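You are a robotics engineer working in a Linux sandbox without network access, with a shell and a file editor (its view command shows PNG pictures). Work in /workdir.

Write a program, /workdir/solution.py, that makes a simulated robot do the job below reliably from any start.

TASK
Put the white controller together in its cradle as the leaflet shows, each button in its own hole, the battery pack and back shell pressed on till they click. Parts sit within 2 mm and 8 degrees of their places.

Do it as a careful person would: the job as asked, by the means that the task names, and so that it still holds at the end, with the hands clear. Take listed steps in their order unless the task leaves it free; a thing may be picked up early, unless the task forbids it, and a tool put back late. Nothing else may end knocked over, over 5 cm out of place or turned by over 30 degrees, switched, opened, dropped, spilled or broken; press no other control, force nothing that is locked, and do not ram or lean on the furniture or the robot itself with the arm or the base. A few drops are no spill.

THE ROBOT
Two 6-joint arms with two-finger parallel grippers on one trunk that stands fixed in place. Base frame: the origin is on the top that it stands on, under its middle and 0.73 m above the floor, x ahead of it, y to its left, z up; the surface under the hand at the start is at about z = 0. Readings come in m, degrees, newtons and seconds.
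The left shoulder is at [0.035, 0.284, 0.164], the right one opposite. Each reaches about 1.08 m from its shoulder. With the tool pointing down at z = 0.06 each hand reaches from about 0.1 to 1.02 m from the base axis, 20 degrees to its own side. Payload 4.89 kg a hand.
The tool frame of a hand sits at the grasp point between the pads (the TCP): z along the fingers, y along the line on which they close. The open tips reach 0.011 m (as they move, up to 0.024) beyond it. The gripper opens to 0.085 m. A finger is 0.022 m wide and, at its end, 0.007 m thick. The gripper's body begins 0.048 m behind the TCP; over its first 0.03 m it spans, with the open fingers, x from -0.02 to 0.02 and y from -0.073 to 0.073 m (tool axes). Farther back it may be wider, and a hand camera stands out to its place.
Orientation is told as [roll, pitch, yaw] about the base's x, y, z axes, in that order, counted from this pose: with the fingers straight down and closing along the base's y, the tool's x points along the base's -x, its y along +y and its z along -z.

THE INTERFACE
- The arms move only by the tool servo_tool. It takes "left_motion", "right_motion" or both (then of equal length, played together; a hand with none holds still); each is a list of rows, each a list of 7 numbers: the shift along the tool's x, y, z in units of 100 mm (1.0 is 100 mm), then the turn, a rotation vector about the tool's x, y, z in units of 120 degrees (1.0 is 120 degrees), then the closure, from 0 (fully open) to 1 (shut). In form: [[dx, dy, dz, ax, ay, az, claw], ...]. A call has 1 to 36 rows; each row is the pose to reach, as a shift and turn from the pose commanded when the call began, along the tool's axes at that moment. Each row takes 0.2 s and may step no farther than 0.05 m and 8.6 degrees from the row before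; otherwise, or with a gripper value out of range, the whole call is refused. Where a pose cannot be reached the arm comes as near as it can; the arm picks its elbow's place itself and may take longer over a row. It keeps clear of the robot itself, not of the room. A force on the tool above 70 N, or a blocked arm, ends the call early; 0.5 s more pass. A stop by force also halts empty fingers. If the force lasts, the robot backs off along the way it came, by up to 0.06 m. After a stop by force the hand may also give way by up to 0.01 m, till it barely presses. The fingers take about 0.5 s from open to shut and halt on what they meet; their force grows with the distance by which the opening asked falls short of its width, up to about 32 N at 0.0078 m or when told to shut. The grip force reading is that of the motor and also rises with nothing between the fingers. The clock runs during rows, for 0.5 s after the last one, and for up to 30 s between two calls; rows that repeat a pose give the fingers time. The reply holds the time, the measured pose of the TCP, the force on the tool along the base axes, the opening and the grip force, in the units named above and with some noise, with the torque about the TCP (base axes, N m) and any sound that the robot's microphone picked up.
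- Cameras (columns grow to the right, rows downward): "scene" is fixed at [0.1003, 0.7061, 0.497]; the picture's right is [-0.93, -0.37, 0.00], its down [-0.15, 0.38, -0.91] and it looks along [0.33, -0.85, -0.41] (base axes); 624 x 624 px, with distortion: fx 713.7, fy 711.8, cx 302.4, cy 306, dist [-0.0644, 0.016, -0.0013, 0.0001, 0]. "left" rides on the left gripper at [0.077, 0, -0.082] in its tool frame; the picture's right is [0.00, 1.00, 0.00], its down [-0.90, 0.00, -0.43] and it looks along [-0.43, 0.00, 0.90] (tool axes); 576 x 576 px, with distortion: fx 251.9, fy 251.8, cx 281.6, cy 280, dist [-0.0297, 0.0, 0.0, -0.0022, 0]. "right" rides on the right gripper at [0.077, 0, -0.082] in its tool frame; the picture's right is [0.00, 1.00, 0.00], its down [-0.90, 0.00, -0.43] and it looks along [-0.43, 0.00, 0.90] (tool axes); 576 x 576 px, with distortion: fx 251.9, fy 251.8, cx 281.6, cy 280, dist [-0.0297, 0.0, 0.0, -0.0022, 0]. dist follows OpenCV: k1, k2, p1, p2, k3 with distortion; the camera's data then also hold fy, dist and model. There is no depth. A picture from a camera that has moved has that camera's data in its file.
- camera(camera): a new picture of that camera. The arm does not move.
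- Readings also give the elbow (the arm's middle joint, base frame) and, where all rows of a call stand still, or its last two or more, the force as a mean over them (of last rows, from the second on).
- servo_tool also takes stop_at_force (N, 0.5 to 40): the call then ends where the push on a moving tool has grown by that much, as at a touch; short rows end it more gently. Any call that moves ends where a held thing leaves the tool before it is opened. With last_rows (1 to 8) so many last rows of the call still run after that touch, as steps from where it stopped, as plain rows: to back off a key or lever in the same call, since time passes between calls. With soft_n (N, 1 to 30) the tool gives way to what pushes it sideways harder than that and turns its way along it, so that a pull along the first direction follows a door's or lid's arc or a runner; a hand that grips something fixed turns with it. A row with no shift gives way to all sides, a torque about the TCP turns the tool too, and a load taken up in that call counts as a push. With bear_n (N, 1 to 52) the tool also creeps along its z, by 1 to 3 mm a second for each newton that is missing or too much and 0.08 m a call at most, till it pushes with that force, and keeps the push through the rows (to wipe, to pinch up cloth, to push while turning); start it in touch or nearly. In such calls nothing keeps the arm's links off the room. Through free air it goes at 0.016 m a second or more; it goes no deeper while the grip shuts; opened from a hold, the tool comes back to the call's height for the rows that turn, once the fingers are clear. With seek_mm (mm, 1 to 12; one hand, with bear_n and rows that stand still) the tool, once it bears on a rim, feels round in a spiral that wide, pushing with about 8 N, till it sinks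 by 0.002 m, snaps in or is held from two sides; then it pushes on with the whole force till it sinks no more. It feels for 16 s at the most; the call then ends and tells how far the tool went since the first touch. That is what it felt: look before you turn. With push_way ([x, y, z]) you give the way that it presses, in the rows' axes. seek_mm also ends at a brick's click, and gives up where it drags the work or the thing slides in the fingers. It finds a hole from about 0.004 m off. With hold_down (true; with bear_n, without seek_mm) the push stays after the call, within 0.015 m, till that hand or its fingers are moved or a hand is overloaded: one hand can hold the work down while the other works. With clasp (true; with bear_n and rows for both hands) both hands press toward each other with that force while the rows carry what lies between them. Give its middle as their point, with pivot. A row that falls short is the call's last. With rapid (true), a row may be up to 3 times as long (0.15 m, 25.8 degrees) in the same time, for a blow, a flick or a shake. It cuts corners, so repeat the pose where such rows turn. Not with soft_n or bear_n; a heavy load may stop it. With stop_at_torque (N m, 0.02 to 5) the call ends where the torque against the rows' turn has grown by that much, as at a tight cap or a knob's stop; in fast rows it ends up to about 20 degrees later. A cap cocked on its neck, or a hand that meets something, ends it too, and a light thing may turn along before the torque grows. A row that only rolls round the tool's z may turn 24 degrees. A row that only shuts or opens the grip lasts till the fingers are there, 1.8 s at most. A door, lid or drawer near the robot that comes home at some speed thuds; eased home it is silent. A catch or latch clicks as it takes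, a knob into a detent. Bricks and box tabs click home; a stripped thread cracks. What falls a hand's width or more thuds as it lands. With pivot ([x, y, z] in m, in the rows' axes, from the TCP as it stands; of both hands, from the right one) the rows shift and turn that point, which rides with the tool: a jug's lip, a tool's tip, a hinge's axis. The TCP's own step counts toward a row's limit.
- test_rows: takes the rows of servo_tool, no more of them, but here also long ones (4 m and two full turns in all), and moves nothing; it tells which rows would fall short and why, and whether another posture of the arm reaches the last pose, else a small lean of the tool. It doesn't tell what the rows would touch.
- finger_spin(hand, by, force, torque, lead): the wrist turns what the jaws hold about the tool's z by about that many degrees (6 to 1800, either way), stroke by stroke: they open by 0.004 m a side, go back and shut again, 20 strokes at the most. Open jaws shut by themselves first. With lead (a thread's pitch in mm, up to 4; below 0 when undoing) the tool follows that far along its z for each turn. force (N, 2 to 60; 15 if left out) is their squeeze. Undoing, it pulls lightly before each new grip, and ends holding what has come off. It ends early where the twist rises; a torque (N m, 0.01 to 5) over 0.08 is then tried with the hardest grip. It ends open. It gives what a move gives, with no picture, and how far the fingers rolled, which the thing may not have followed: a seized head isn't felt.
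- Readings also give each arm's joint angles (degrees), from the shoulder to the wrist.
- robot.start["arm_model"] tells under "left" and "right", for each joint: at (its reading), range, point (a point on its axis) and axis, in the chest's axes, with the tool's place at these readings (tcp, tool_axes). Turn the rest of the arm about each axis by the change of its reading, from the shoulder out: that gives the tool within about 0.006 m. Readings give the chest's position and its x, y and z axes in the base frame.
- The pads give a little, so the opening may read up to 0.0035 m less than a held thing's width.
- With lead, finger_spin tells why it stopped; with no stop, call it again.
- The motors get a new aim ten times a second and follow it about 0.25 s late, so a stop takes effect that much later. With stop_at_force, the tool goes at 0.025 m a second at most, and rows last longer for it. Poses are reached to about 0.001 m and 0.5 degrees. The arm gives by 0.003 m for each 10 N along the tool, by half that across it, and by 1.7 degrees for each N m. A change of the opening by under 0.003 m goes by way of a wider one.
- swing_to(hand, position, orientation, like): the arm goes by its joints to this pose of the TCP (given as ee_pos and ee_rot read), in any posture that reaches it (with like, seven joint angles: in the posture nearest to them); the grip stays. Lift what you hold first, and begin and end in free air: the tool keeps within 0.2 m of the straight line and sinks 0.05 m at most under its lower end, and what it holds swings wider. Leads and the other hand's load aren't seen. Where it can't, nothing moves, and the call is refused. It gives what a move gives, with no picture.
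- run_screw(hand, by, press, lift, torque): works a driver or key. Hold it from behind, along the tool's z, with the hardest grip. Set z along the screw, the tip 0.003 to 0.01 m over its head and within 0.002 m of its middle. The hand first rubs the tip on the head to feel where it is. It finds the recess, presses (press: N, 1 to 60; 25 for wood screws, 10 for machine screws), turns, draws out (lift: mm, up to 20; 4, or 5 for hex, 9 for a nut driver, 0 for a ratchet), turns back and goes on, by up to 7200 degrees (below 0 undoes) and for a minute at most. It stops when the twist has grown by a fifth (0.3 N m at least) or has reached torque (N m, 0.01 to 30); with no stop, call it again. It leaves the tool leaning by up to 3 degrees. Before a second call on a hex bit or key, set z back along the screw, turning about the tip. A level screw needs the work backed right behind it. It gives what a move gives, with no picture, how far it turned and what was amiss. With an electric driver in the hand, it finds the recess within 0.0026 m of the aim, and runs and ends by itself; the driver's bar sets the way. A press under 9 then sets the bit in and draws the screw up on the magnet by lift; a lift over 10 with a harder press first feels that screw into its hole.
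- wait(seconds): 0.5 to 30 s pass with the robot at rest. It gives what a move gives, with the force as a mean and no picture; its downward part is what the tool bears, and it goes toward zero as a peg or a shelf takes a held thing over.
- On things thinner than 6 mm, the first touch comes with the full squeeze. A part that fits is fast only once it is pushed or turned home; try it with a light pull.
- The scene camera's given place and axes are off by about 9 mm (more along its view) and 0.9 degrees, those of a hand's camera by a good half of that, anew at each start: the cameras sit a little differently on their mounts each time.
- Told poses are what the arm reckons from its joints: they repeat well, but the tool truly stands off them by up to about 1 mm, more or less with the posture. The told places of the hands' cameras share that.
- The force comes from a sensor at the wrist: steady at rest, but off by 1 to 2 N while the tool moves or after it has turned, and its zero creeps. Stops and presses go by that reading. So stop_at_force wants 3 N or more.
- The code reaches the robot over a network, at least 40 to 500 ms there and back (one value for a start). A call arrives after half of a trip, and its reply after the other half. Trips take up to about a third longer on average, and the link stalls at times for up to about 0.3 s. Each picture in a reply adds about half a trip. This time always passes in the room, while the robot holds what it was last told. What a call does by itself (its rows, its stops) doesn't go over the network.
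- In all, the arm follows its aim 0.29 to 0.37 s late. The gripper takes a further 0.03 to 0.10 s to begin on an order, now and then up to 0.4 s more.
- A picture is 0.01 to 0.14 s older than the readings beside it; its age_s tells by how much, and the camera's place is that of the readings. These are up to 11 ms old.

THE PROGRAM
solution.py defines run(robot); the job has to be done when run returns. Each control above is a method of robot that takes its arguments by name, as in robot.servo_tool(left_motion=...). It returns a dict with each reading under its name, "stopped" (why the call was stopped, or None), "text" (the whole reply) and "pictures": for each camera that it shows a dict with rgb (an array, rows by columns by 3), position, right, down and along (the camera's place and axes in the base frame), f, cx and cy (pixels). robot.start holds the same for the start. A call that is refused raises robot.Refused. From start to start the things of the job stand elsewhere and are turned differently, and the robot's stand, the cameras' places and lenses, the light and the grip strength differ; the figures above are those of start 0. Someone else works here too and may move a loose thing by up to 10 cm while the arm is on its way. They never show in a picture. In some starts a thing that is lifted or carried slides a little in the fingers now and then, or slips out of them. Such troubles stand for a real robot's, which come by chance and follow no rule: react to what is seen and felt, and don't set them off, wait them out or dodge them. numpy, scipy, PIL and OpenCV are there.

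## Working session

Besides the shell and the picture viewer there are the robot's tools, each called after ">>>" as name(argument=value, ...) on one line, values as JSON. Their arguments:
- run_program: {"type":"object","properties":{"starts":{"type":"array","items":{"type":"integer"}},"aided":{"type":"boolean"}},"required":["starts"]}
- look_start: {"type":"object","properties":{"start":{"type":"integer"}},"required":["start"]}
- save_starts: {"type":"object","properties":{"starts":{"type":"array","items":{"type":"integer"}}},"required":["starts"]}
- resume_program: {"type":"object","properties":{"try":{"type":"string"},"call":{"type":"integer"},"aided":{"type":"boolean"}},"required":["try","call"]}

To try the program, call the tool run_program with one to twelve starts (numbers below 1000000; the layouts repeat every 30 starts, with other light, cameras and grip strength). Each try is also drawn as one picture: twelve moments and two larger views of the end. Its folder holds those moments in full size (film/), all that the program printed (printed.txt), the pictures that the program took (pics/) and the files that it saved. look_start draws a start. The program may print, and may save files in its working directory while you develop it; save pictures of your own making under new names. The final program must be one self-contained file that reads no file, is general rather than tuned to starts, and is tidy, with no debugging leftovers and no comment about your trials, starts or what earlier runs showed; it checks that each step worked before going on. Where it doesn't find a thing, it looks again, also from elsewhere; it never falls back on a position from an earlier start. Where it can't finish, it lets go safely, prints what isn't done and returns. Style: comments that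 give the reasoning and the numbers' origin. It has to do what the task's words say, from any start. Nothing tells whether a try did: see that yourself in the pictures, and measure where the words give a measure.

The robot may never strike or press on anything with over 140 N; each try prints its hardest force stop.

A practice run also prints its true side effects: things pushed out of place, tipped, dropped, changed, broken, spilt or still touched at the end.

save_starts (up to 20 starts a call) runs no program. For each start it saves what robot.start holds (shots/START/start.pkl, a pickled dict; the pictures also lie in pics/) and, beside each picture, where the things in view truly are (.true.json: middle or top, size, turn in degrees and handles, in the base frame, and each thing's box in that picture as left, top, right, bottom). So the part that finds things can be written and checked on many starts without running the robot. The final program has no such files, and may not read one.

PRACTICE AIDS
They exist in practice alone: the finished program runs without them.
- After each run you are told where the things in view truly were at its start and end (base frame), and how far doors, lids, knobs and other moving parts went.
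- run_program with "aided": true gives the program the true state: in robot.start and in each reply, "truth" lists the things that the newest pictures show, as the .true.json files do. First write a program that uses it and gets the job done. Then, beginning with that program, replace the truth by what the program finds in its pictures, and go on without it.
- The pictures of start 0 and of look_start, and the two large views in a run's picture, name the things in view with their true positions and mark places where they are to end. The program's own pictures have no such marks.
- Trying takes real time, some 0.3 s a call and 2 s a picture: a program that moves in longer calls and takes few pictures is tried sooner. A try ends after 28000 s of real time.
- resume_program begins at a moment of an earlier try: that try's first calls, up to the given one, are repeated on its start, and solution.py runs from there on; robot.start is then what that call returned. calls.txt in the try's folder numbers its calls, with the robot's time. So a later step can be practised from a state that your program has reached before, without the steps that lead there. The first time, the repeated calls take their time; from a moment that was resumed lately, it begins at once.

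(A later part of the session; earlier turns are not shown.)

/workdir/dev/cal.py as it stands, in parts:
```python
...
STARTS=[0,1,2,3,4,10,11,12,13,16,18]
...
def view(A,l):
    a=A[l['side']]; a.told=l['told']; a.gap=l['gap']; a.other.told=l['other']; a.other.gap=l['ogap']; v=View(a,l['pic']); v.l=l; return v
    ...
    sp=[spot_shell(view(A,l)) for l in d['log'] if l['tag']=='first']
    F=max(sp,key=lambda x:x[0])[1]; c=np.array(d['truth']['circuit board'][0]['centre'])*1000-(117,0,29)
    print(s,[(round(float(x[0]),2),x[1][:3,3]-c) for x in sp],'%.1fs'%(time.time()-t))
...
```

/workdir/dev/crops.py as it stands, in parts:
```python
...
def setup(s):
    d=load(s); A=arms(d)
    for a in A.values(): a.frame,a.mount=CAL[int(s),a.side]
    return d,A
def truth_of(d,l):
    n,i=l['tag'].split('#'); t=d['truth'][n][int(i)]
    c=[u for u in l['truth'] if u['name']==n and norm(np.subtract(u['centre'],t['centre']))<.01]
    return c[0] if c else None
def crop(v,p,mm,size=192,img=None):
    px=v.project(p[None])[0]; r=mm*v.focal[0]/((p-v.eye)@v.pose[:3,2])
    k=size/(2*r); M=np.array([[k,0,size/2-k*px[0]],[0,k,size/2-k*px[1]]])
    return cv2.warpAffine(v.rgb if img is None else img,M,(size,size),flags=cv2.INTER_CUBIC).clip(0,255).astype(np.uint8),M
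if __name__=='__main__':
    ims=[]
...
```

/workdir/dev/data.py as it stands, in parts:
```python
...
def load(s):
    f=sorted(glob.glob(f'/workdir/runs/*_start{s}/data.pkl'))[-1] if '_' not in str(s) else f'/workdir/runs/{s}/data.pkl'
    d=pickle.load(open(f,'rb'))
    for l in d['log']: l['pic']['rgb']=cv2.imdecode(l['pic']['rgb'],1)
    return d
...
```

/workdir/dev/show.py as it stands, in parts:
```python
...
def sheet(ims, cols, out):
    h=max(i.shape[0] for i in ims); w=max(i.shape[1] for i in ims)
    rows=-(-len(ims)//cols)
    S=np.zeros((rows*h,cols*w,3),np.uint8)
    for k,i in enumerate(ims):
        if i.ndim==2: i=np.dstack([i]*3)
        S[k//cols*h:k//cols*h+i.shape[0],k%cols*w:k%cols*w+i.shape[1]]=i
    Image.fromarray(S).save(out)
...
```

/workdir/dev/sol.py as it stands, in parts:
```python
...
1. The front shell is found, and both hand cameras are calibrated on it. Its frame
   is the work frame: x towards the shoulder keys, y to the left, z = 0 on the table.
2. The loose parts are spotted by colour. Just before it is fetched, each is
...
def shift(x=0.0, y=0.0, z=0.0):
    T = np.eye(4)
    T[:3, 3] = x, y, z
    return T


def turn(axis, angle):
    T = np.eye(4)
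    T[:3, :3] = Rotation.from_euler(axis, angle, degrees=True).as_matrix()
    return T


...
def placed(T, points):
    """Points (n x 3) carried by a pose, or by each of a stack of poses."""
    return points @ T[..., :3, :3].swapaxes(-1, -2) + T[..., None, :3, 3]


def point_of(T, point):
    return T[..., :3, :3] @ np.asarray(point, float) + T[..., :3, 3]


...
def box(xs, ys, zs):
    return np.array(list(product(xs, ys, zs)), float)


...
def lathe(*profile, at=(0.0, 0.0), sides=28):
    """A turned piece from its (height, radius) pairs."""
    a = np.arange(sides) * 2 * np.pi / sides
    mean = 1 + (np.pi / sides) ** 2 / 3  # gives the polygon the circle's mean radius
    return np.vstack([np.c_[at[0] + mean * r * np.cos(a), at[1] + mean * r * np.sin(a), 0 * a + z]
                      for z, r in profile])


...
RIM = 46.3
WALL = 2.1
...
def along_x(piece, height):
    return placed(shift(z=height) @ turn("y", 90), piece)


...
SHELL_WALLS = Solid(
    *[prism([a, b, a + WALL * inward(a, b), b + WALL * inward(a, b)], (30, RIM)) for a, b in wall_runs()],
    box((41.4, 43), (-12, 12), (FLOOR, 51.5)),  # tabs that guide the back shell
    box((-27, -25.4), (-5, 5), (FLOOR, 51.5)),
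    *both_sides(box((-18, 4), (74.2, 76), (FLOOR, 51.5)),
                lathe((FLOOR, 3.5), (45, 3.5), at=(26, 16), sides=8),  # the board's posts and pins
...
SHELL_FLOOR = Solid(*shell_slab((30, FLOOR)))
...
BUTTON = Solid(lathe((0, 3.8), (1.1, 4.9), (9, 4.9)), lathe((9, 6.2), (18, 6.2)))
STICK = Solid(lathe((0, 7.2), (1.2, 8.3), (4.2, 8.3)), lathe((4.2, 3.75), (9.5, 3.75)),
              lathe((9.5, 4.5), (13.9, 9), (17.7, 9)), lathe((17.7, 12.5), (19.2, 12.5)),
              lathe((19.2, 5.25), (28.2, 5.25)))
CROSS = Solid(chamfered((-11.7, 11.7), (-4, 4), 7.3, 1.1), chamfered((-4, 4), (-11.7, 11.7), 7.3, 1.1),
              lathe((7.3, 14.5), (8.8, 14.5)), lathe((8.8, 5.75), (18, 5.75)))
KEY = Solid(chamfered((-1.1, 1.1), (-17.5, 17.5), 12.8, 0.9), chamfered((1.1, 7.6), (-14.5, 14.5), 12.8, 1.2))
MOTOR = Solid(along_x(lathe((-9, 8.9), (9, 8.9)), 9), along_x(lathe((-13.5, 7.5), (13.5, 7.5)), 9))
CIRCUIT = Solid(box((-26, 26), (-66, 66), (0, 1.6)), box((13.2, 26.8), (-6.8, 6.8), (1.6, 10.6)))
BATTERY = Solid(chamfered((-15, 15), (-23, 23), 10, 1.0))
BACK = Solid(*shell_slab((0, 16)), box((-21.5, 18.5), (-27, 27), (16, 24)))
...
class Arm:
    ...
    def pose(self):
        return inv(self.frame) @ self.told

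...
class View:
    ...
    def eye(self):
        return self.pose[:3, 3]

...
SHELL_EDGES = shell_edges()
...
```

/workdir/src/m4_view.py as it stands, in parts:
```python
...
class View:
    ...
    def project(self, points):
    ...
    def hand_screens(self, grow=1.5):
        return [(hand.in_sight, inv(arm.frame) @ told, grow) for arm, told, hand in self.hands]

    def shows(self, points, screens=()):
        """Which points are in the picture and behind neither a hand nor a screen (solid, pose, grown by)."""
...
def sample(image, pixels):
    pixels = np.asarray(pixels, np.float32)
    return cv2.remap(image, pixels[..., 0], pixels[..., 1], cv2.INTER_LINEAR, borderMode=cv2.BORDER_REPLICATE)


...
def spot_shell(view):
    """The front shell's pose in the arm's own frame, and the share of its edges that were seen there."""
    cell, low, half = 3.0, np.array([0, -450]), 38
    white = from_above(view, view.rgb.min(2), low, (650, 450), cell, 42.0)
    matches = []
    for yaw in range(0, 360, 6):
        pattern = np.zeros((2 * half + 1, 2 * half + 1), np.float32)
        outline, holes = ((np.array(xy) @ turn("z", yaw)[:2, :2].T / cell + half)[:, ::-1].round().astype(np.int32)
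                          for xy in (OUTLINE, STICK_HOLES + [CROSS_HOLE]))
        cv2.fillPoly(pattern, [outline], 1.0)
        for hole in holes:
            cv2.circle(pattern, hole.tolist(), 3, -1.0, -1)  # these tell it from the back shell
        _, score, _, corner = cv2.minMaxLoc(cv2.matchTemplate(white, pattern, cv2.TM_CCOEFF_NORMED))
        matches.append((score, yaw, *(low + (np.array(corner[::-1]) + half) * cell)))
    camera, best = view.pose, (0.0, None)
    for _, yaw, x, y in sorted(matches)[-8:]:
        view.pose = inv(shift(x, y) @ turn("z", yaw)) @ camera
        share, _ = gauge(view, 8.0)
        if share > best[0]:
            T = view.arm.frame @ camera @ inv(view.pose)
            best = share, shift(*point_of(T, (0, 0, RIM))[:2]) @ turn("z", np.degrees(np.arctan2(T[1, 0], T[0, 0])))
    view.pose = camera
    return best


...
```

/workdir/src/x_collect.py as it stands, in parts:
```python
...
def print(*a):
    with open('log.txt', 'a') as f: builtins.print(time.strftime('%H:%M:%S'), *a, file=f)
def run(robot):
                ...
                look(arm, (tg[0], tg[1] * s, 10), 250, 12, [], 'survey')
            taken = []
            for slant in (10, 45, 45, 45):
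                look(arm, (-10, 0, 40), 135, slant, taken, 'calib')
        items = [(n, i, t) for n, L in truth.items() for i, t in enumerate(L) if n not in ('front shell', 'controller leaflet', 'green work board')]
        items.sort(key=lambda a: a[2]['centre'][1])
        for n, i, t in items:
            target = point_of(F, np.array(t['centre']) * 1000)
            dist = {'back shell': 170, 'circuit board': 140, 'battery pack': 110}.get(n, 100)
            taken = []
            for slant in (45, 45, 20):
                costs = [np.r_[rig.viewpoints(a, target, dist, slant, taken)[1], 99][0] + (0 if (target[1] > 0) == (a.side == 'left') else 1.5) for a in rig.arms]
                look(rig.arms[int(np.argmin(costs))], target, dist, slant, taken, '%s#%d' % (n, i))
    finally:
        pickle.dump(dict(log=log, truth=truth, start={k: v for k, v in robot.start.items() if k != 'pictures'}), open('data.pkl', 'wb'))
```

View /workdir/v/a.png

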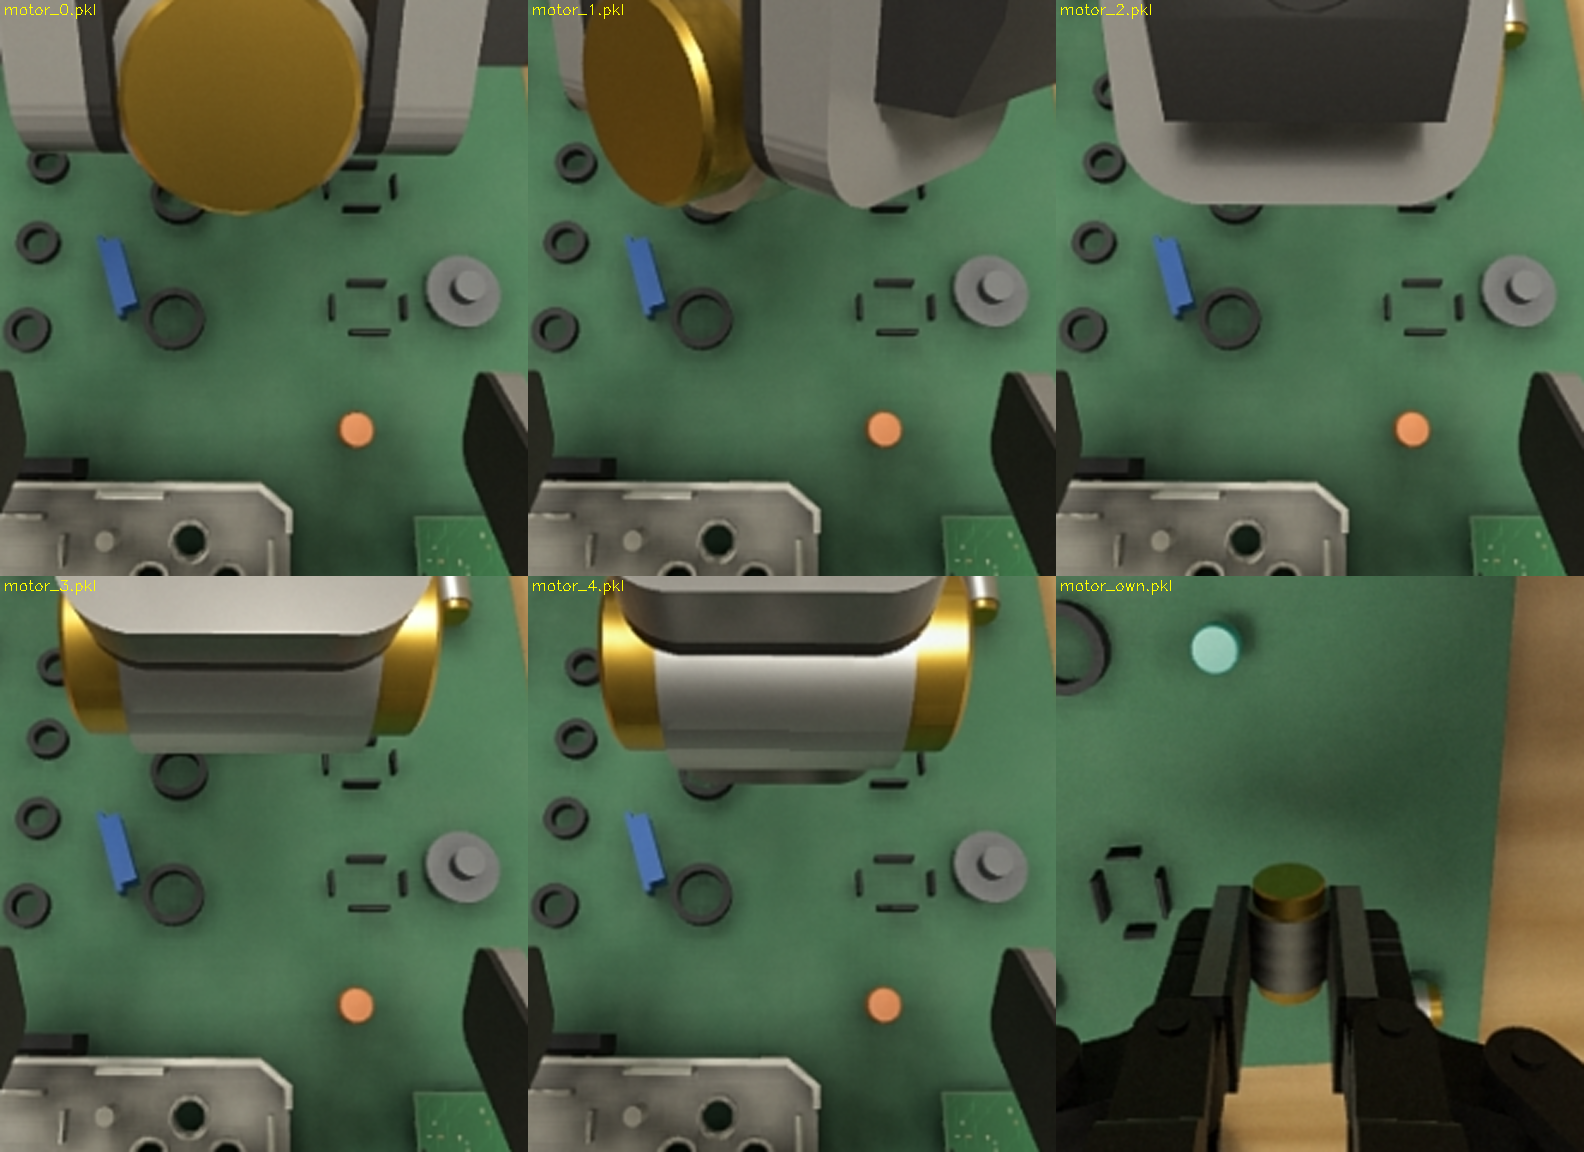

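```bash
cd /workdir/dev && cat > colours.py <<'E'
from crops import *
KS={'pink button':BUTTON,'purple button':BUTTON,'teal button':BUTTON,'orange button':BUTTON,'thumb stick':STICK,'cross pad':CROSS,'shoulder key':KEY,'rumble motor':MOTOR,'circuit board':CIRCUIT,'battery pack':BATTERY,'back shell':BACK}
def tpose(t,F):
    S=KS[t['name']]; return inv(F)@shift(*np.array(t['centre'])*1000)@turn('z',t['yaw']+90)@shift(*-S.middle)
def sil(v,pieces,T):
    m=np.zeros(v.rgb.shape[:2],np.uint8)
    for p in pieces:
        P=placed(T,p)
        if ((P-v.eye)@v.pose[:3,2]).min()<3: continue
        cv2.fillConvexPoly(m,cv2.convexHull(v.project(P).round().astype(np.int32)),1)
    return m
if __name__=='__main__':
  D={}
  rng=np.random.default_rng(0)
  for s in STARTS:
    d,A=setup(s); W={}
    if s==0: print(list(d['truth']))
    for side in A:
        w=[]
        for l in d['log']:
            if l['tag']=='calib' and l['side']==side:
                v=view(A,l); at,al,wh=SHELL_EDGES; P=(at+wh*WALL/2)[at[:,2]==RIM]; P=P[v.shows(P)]
                c=sample(v.rgb,v.project(P)[None])[0]; c=c[c.max(1)<250]
                w.append([np.median(c[:,0]/c[:,1]),np.median(c[:,1]),np.median(c[:,2]/c[:,1])])
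        w=np.array(w); W[side]=np.median(w,0); print(s,side,W[side],w.std(0))
    for l in d['log']:
        if '#' not in l['tag']: continue
        t=truth_of(d,l)
        if t is None or t.get('tilt',0)>3: continue
        v=view(A,l); T=tpose(t,v.arm.frame); S=KS[t['name']]; w=W[l['side']]
        img=cv2.GaussianBlur(v.rgb,(0,0),.8)/(np.array([w[0],1,w[2]])*w[1])
        hands=sum(sil(v,h.pieces,H) for h,H,_ in v.hand_screens()); hands=cv2.dilate(hands,np.ones((9,9)))>0
        def add(n,m,k=150):
            c=img[(m>0)&~hands]
            if len(c): D.setdefault(n,[]).append(c[rng.integers(len(c),size=k)])
        if not v.shows(T[None,:3,3],[(SHELL_WALLS,np.eye(4),6),(SHELL_FLOOR,np.eye(4),6)])[0]: continue
        er=lambda m:cv2.erode(m,np.ones((5,5)))
        m=sil(v,S.pieces,T)
        if t['name']=='rumble motor':
            e=sil(v,both:=[along_x(lathe((9*k,7.5),(13.5*k,7.5)),9) for k in (1,-1)],T); b=sil(v,S.pieces[:1],T)
            add('steel',er(b*(1-e))); add('brass',er(e*(1-b)))
        else: add(t['name'],er(m))
        ring=cv2.dilate(m,np.ones((31,31)))-cv2.dilate(m,np.ones((9,9)))
        B=sil(v,[box((max(-115,T[0,3]-60),min(165,T[0,3]+60)),(max(-320,T[1,3]-60),min(320,T[1,3]+60)),[14])],np.eye(4))
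        if S.radius<40:
            if T[2,3]>10: add('mat',ring*er(B),40)
            else: add('wood',ring*er(1-B),40)
  D={k:np.vstack(x) for k,x in D.items()}; pickle.dump(D,open('col.pkl','wb'))
  import matplotlib; matplotlib.use('Agg'); import matplotlib.pyplot as plt
  f,ax=plt.subplots(1,2,figsize=(18,9))
  for k,c in D.items():
    L=np.log(c+.03); col=np.clip(np.median(c,0)/np.median(c,0).max()*.8,0,1)
    col={'thumb stick':'k','cross pad':'c','steel':'r','back shell':'m','circuit board':'lime','wood':'tan','brass':'olive'}.get(k,col)
    ax[0].plot(L[:,0]-L[:,1],L[:,2]-L[:,1],'.',ms=1,color=col,label=k); ax[1].plot(L[:,0]-L[:,1],L.max(1),'.',ms=1,color=col)
  ax[0].legend(markerscale=10); ax[0].grid(); ax[1].grid(); plt.tight_layout(); plt.savefig('/workdir/v/a.png',dpi=90)
E
python colours.py
```

```text
['orange button', 'teal button', 'purple button', 'pink button', 'thumb stick', 'cross pad', 'rumble motor', 'shoulder key', 'circuit board', 'battery pack', 'back shell', 'controller leaflet', 'front shell', 'green work board']
0 left [  1.05 185.8    0.93] [ 0.   10.54  0.  ]
0 right [  1.05 177.76   0.93] [ 0.   17.52  0.  ]
1 left [  1.04 144.74   0.92] [ 0.   12.22  0.01]
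1 right [  1.11 128.08   0.86] [0.   3.41 0.  ]
2 left [  1.03 178.63   0.91] [ 0.   11.87  0.  ]
2 right [  1.07 144.72   0.87] [0.   3.85 0.  ]
3 left [  0.98 172.38   0.96] [ 0.  11.5  0. ]
3 right [  0.95 138.71   0.94] [0.   3.37 0.01]
4 left [  1.02 176.98   0.92] [0.   5.69 0.  ]
4 right [  1.03 161.72   0.89] [0.  7.9 0. ]
10 left [  1.06 167.81   0.91] [ 0.   13.89  0.  ]
10 right [  1.03 168.55   0.92] [ 0.   10.17  0.01]
11 left [  1.02 195.63   0.94] [ 0.   12.53  0.01]
11 right [  1.05 163.79   0.91] [0.   3.48 0.01]
12 left [  1.03 156.68   0.88] [0.   3.49 0.01]
12 right [  1.02 155.53   0.88] [ 0.   12.54  0.01]
13 left [  1.01 173.15   0.9 ] [ 0.   11.25  0.  ]
13 right [  1.02 145.18   0.87] [0.   6.07 0.  ]
16 left [  1.04 172.97   0.9 ] [ 0.   16.54  0.01]
16 right [  1.06 137.04   0.89] [0.   5.31 0.01]
18 left [  1.03 167.02   0.91] [0.   4.28 0.  ]
18 right [  1.01 152.48   0.9 ] [0.   9.   0.01]Traceback (most recent call last):
  File "/workdir/dev/colours.py", line 49, in <module>
    import matplotlib; matplotlib.use('Agg'); import matplotlib.pyplot as plt
    ^^^^^^^^^^^^^^^^^
ModuleNotFoundError: No module named 'matplotlib'
```

View /workdir/v/a.png

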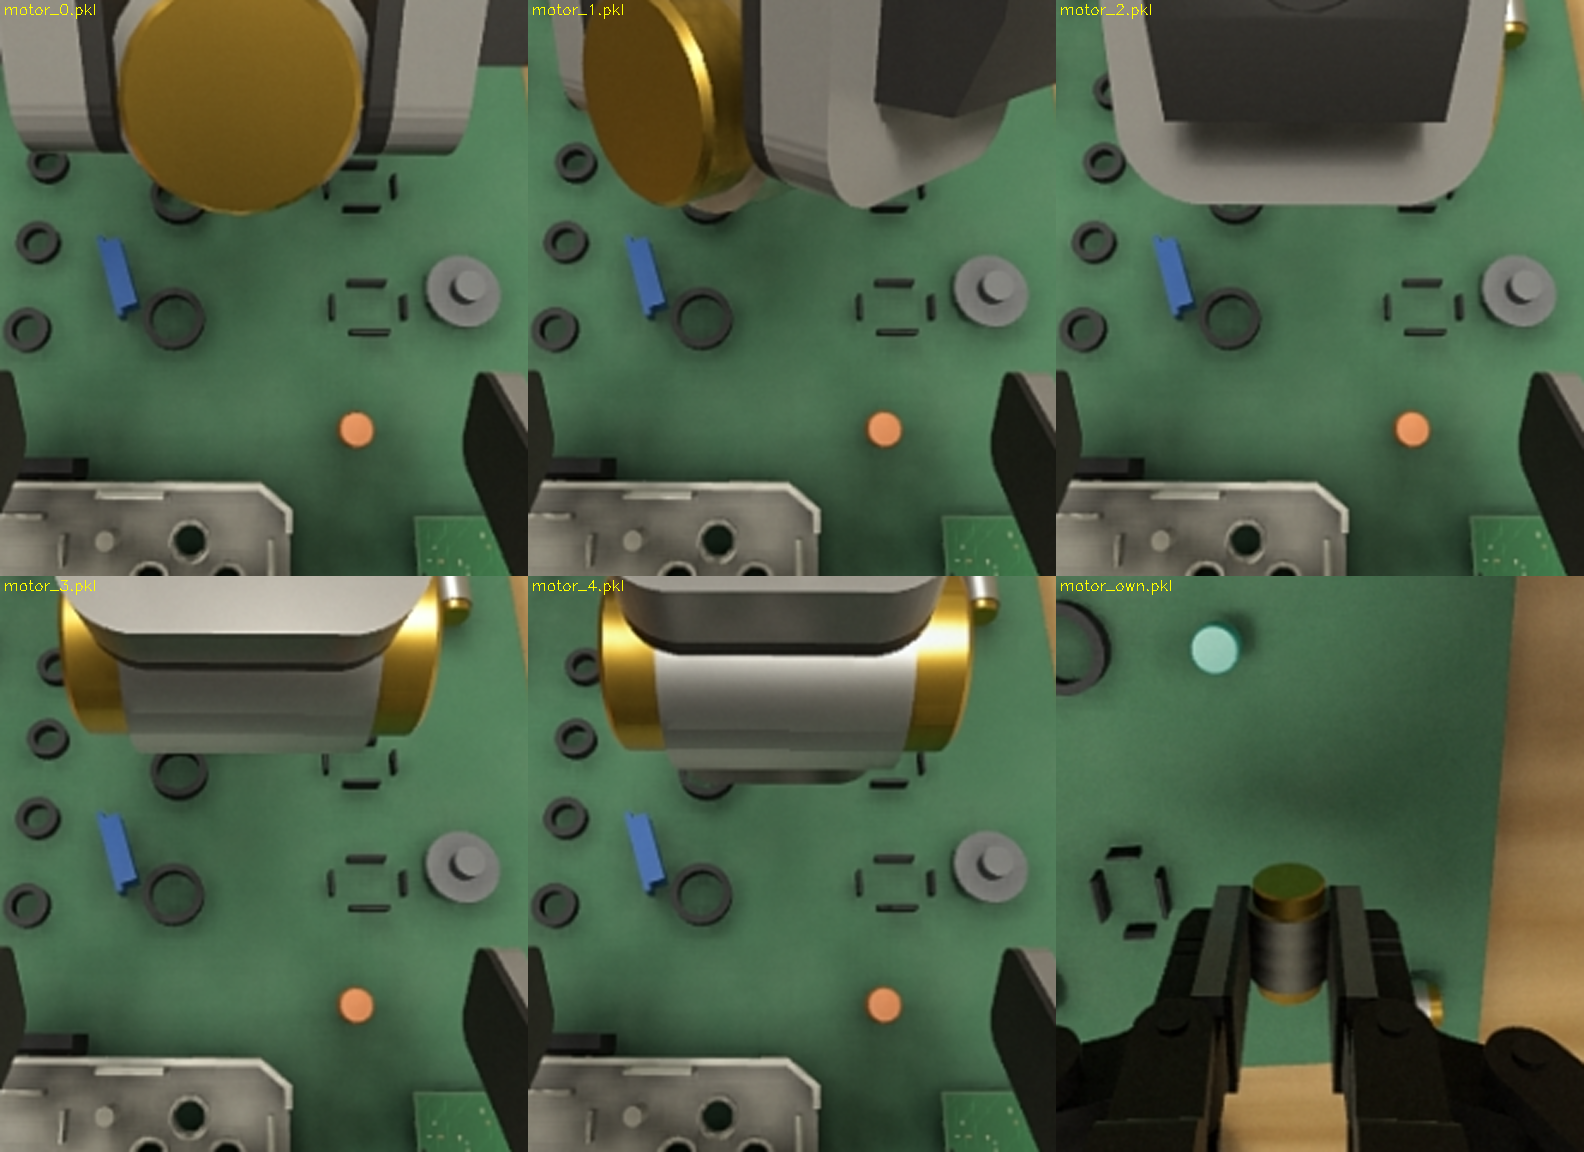

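```bash
cd /workdir/dev && sed -i '/import matplotlib/,$d' colours.py && cat > colplot.py <<'E'
import pickle,numpy as np,cv2
D=pickle.load(open('col.pkl','rb'))
I=np.full((800,1500,3),255,np.uint8)
for j,(k,c) in enumerate(D.items()):
    L=np.log(c+.03); col=(np.median(c,0)/np.median(c,0).max()*220)
    col={'thumb stick':(0,0,0),'cross pad':(0,200,255),'steel':(255,0,0),'back shell':(255,0,255),'circuit board':(0,255,0),'wood':(200,170,140),'brass':(110,110,0),'mat':(0,100,0)}.get(k,col)
    col=tuple(int(x) for x in col)
    u,v,l=L[:,0]-L[:,1],L[:,2]-L[:,1],L.max(1)
    I[(350-v*200).astype(int).clip(0,799),(375+u*200).astype(int).clip(0,749)]=col
    I[(150-l*220).astype(int).clip(0,799),750+(375+u*200).astype(int).clip(0,749)]=col
    cv2.putText(I,k,(5,15+j*15),0,.45,col)
    print('%-14s'%k,np.percentile(u,[5,50,95]).round(2),np.percentile(v,[5,50,95]).round(2),np.percentile(l,[5,50,95]).round(2),np.percentile(np.degrees(np.arctan2(v,u)),[5,50,95]).round(),np.percentile(np.hypot(u,v),[5,50,95]).round(2))
for x in (175,375,575,925,1125,1325): I[::4,x]=128
for y in (150,350,550): I[y,:750:4]=128
for y in (150,370,590): I[y,750::4]=128
cv2.imwrite('/workdir/v/a.png',I[...,::-1])
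E
python colplot.py
```

```text
back shell     [-0.02  0.    0.02] [-0.05  0.01  0.03] [-0.43  0.18  0.45] [-102.   68.  106.] [0.01 0.02 0.06]
shoulder key   [-0.76 -0.46 -0.1 ] [0.27 0.51 0.6 ] [-1.4  -0.52  0.03] [105. 131. 152.] [0.35 0.69 0.91]
mat            [-0.45 -0.4  -0.35] [-0.27 -0.21 -0.17] [-1.39 -0.81 -0.34] [-156. -153. -145.] [0.4  0.46 0.51]
battery pack   [0.11 0.19 0.22] [-1.57 -1.18 -0.39] [-1.14 -0.23  0.23] [-84. -81. -74.] [0.41 1.2  1.58]
wood           [0.15 0.21 0.26] [-0.46 -0.33 -0.18] [-1.11 -0.37 -0.  ] [-62. -57. -48.] [0.23 0.39 0.52]
circuit board  [-0.76 -0.59 -0.25] [-0.49 -0.37 -0.18] [-1.14 -0.72 -0.14] [-152. -148. -138.] [0.33 0.7  0.9 ]
pink button    [0.35 0.68 0.78] [0.06 0.26 0.38] [-0.98 -0.27  0.19] [ 5. 23. 28.] [0.39 0.74 0.83]
cross pad      [-0.05 -0.02  0.  ] [-0.01  0.06  0.08] [-1.44 -0.72 -0.39] [-113.  110.  140.] [0.03 0.06 0.09]
thumb stick    [-0.05  0.01  0.08] [-0.15 -0.    0.05] [-2.38 -1.6  -0.94] [-140.   -3.  129.] [0.01 0.04 0.18]
teal button    [-1.55 -0.97 -0.24] [-0.24 -0.07  0.  ] [-1.36 -0.64 -0.13] [-179. -176.  175.] [0.33 0.97 1.55]
purple button  [0.17 0.43 0.57] [0.29 0.64 0.86] [-1.33 -0.54  0.02] [37. 59. 66.] [0.4  0.76 1.01]
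steel          [-0.26  0.    0.15] [-0.26 -0.05  0.04] [-0.89 -0.42  0.14] [-151.  -68.  104.] [0.01 0.06 0.38]
brass          [-0.3   0.18  0.44] [-1.48 -1.01 -0.58] [-1.48 -0.72 -0.07] [-112.  -79.  -69.] [0.62 1.04 1.52]
orange button  [0.35 0.6  0.69] [-1.51 -0.99 -0.3 ] [-1.   -0.28  0.26] [-67. -59. -38.] [0.48 1.16 1.65]
```

View /workdir/v/a.png

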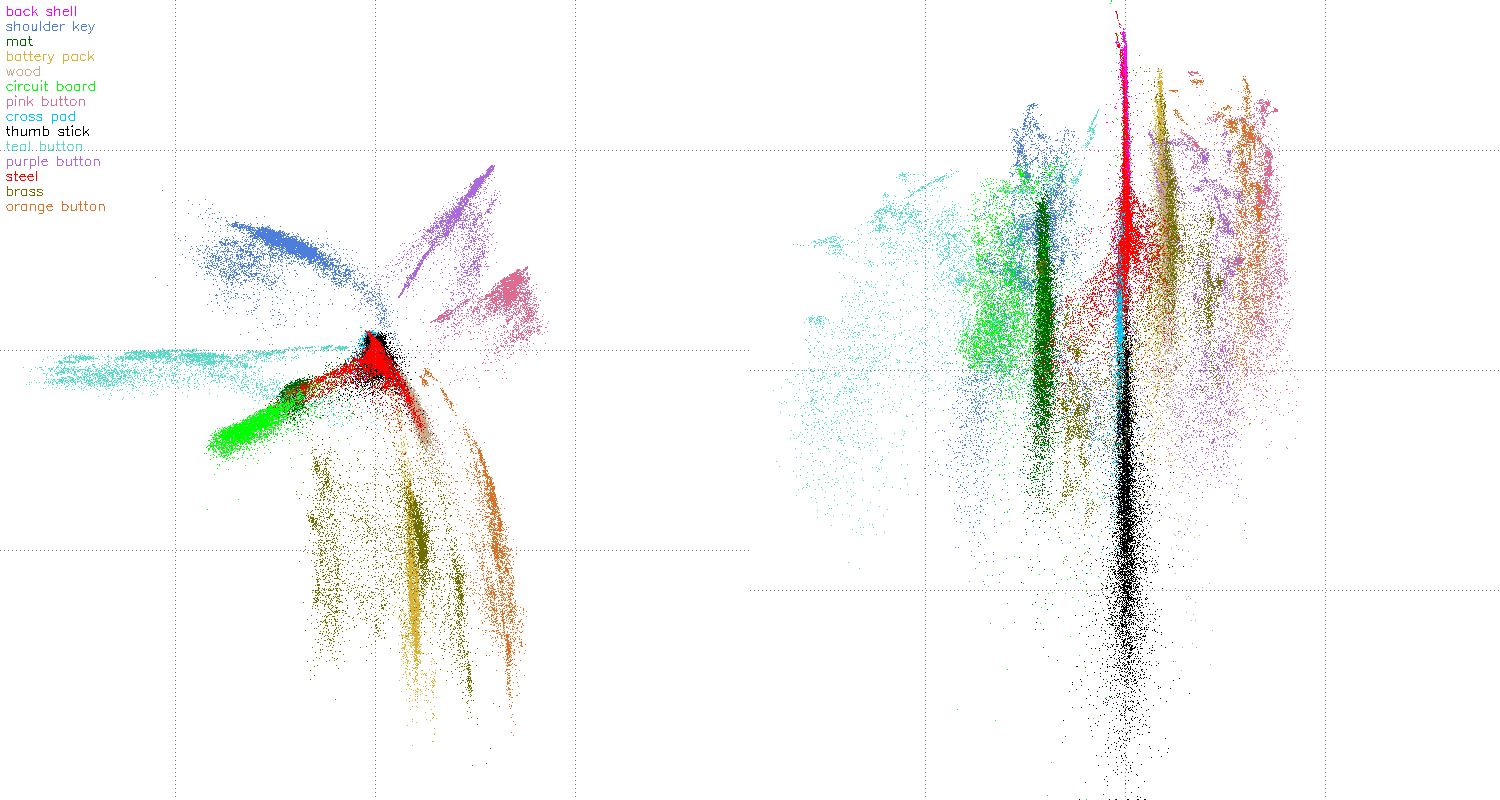

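```bash
cd /workdir/dev && cat > t4.py <<'E'
from crops import *
ims=[]
for s,tag,mm,idx in [(1,'battery',32,(0,1,2)),(3,'battery',32,(0,)),(2,'circuit',45,(0,1,2)),(18,'circuit',45,(0,)),(11,'shoulder key#0',22,(0,2)),(18,'shoulder key#0',22,(0,2)),(18,'cross',22,(0,1)),(1,'cross',22,(0,1))]:
    d,A=setup(s); L=[l for l in d['log'] if l['tag'].startswith(tag)]
    for i in idx:
        l=L[i]; t=truth_of(d,l); v=view(A,l); p=point_of(inv(v.arm.frame),np.array(t['centre'])*1000)
        im,_=crop(v,p,mm,360); im=(255*(im/255.)**.7).astype(np.uint8); cv2.putText(im,'%d t%d y%d %s'%(s,t.get('tilt',0),t['yaw'],t['size']),(2,12),0,.45,(255,255,0)); ims.append(im)
sheet(ims,4,'/workdir/v/a.png')
E
python t4.py; cd ../runs/005_start9;  python ../../dev/show.py ../../v/b.png pcb_[0-5].pkl back_[0-5].pkl -c 4 -s 0.65
```

```text
(no output)
```

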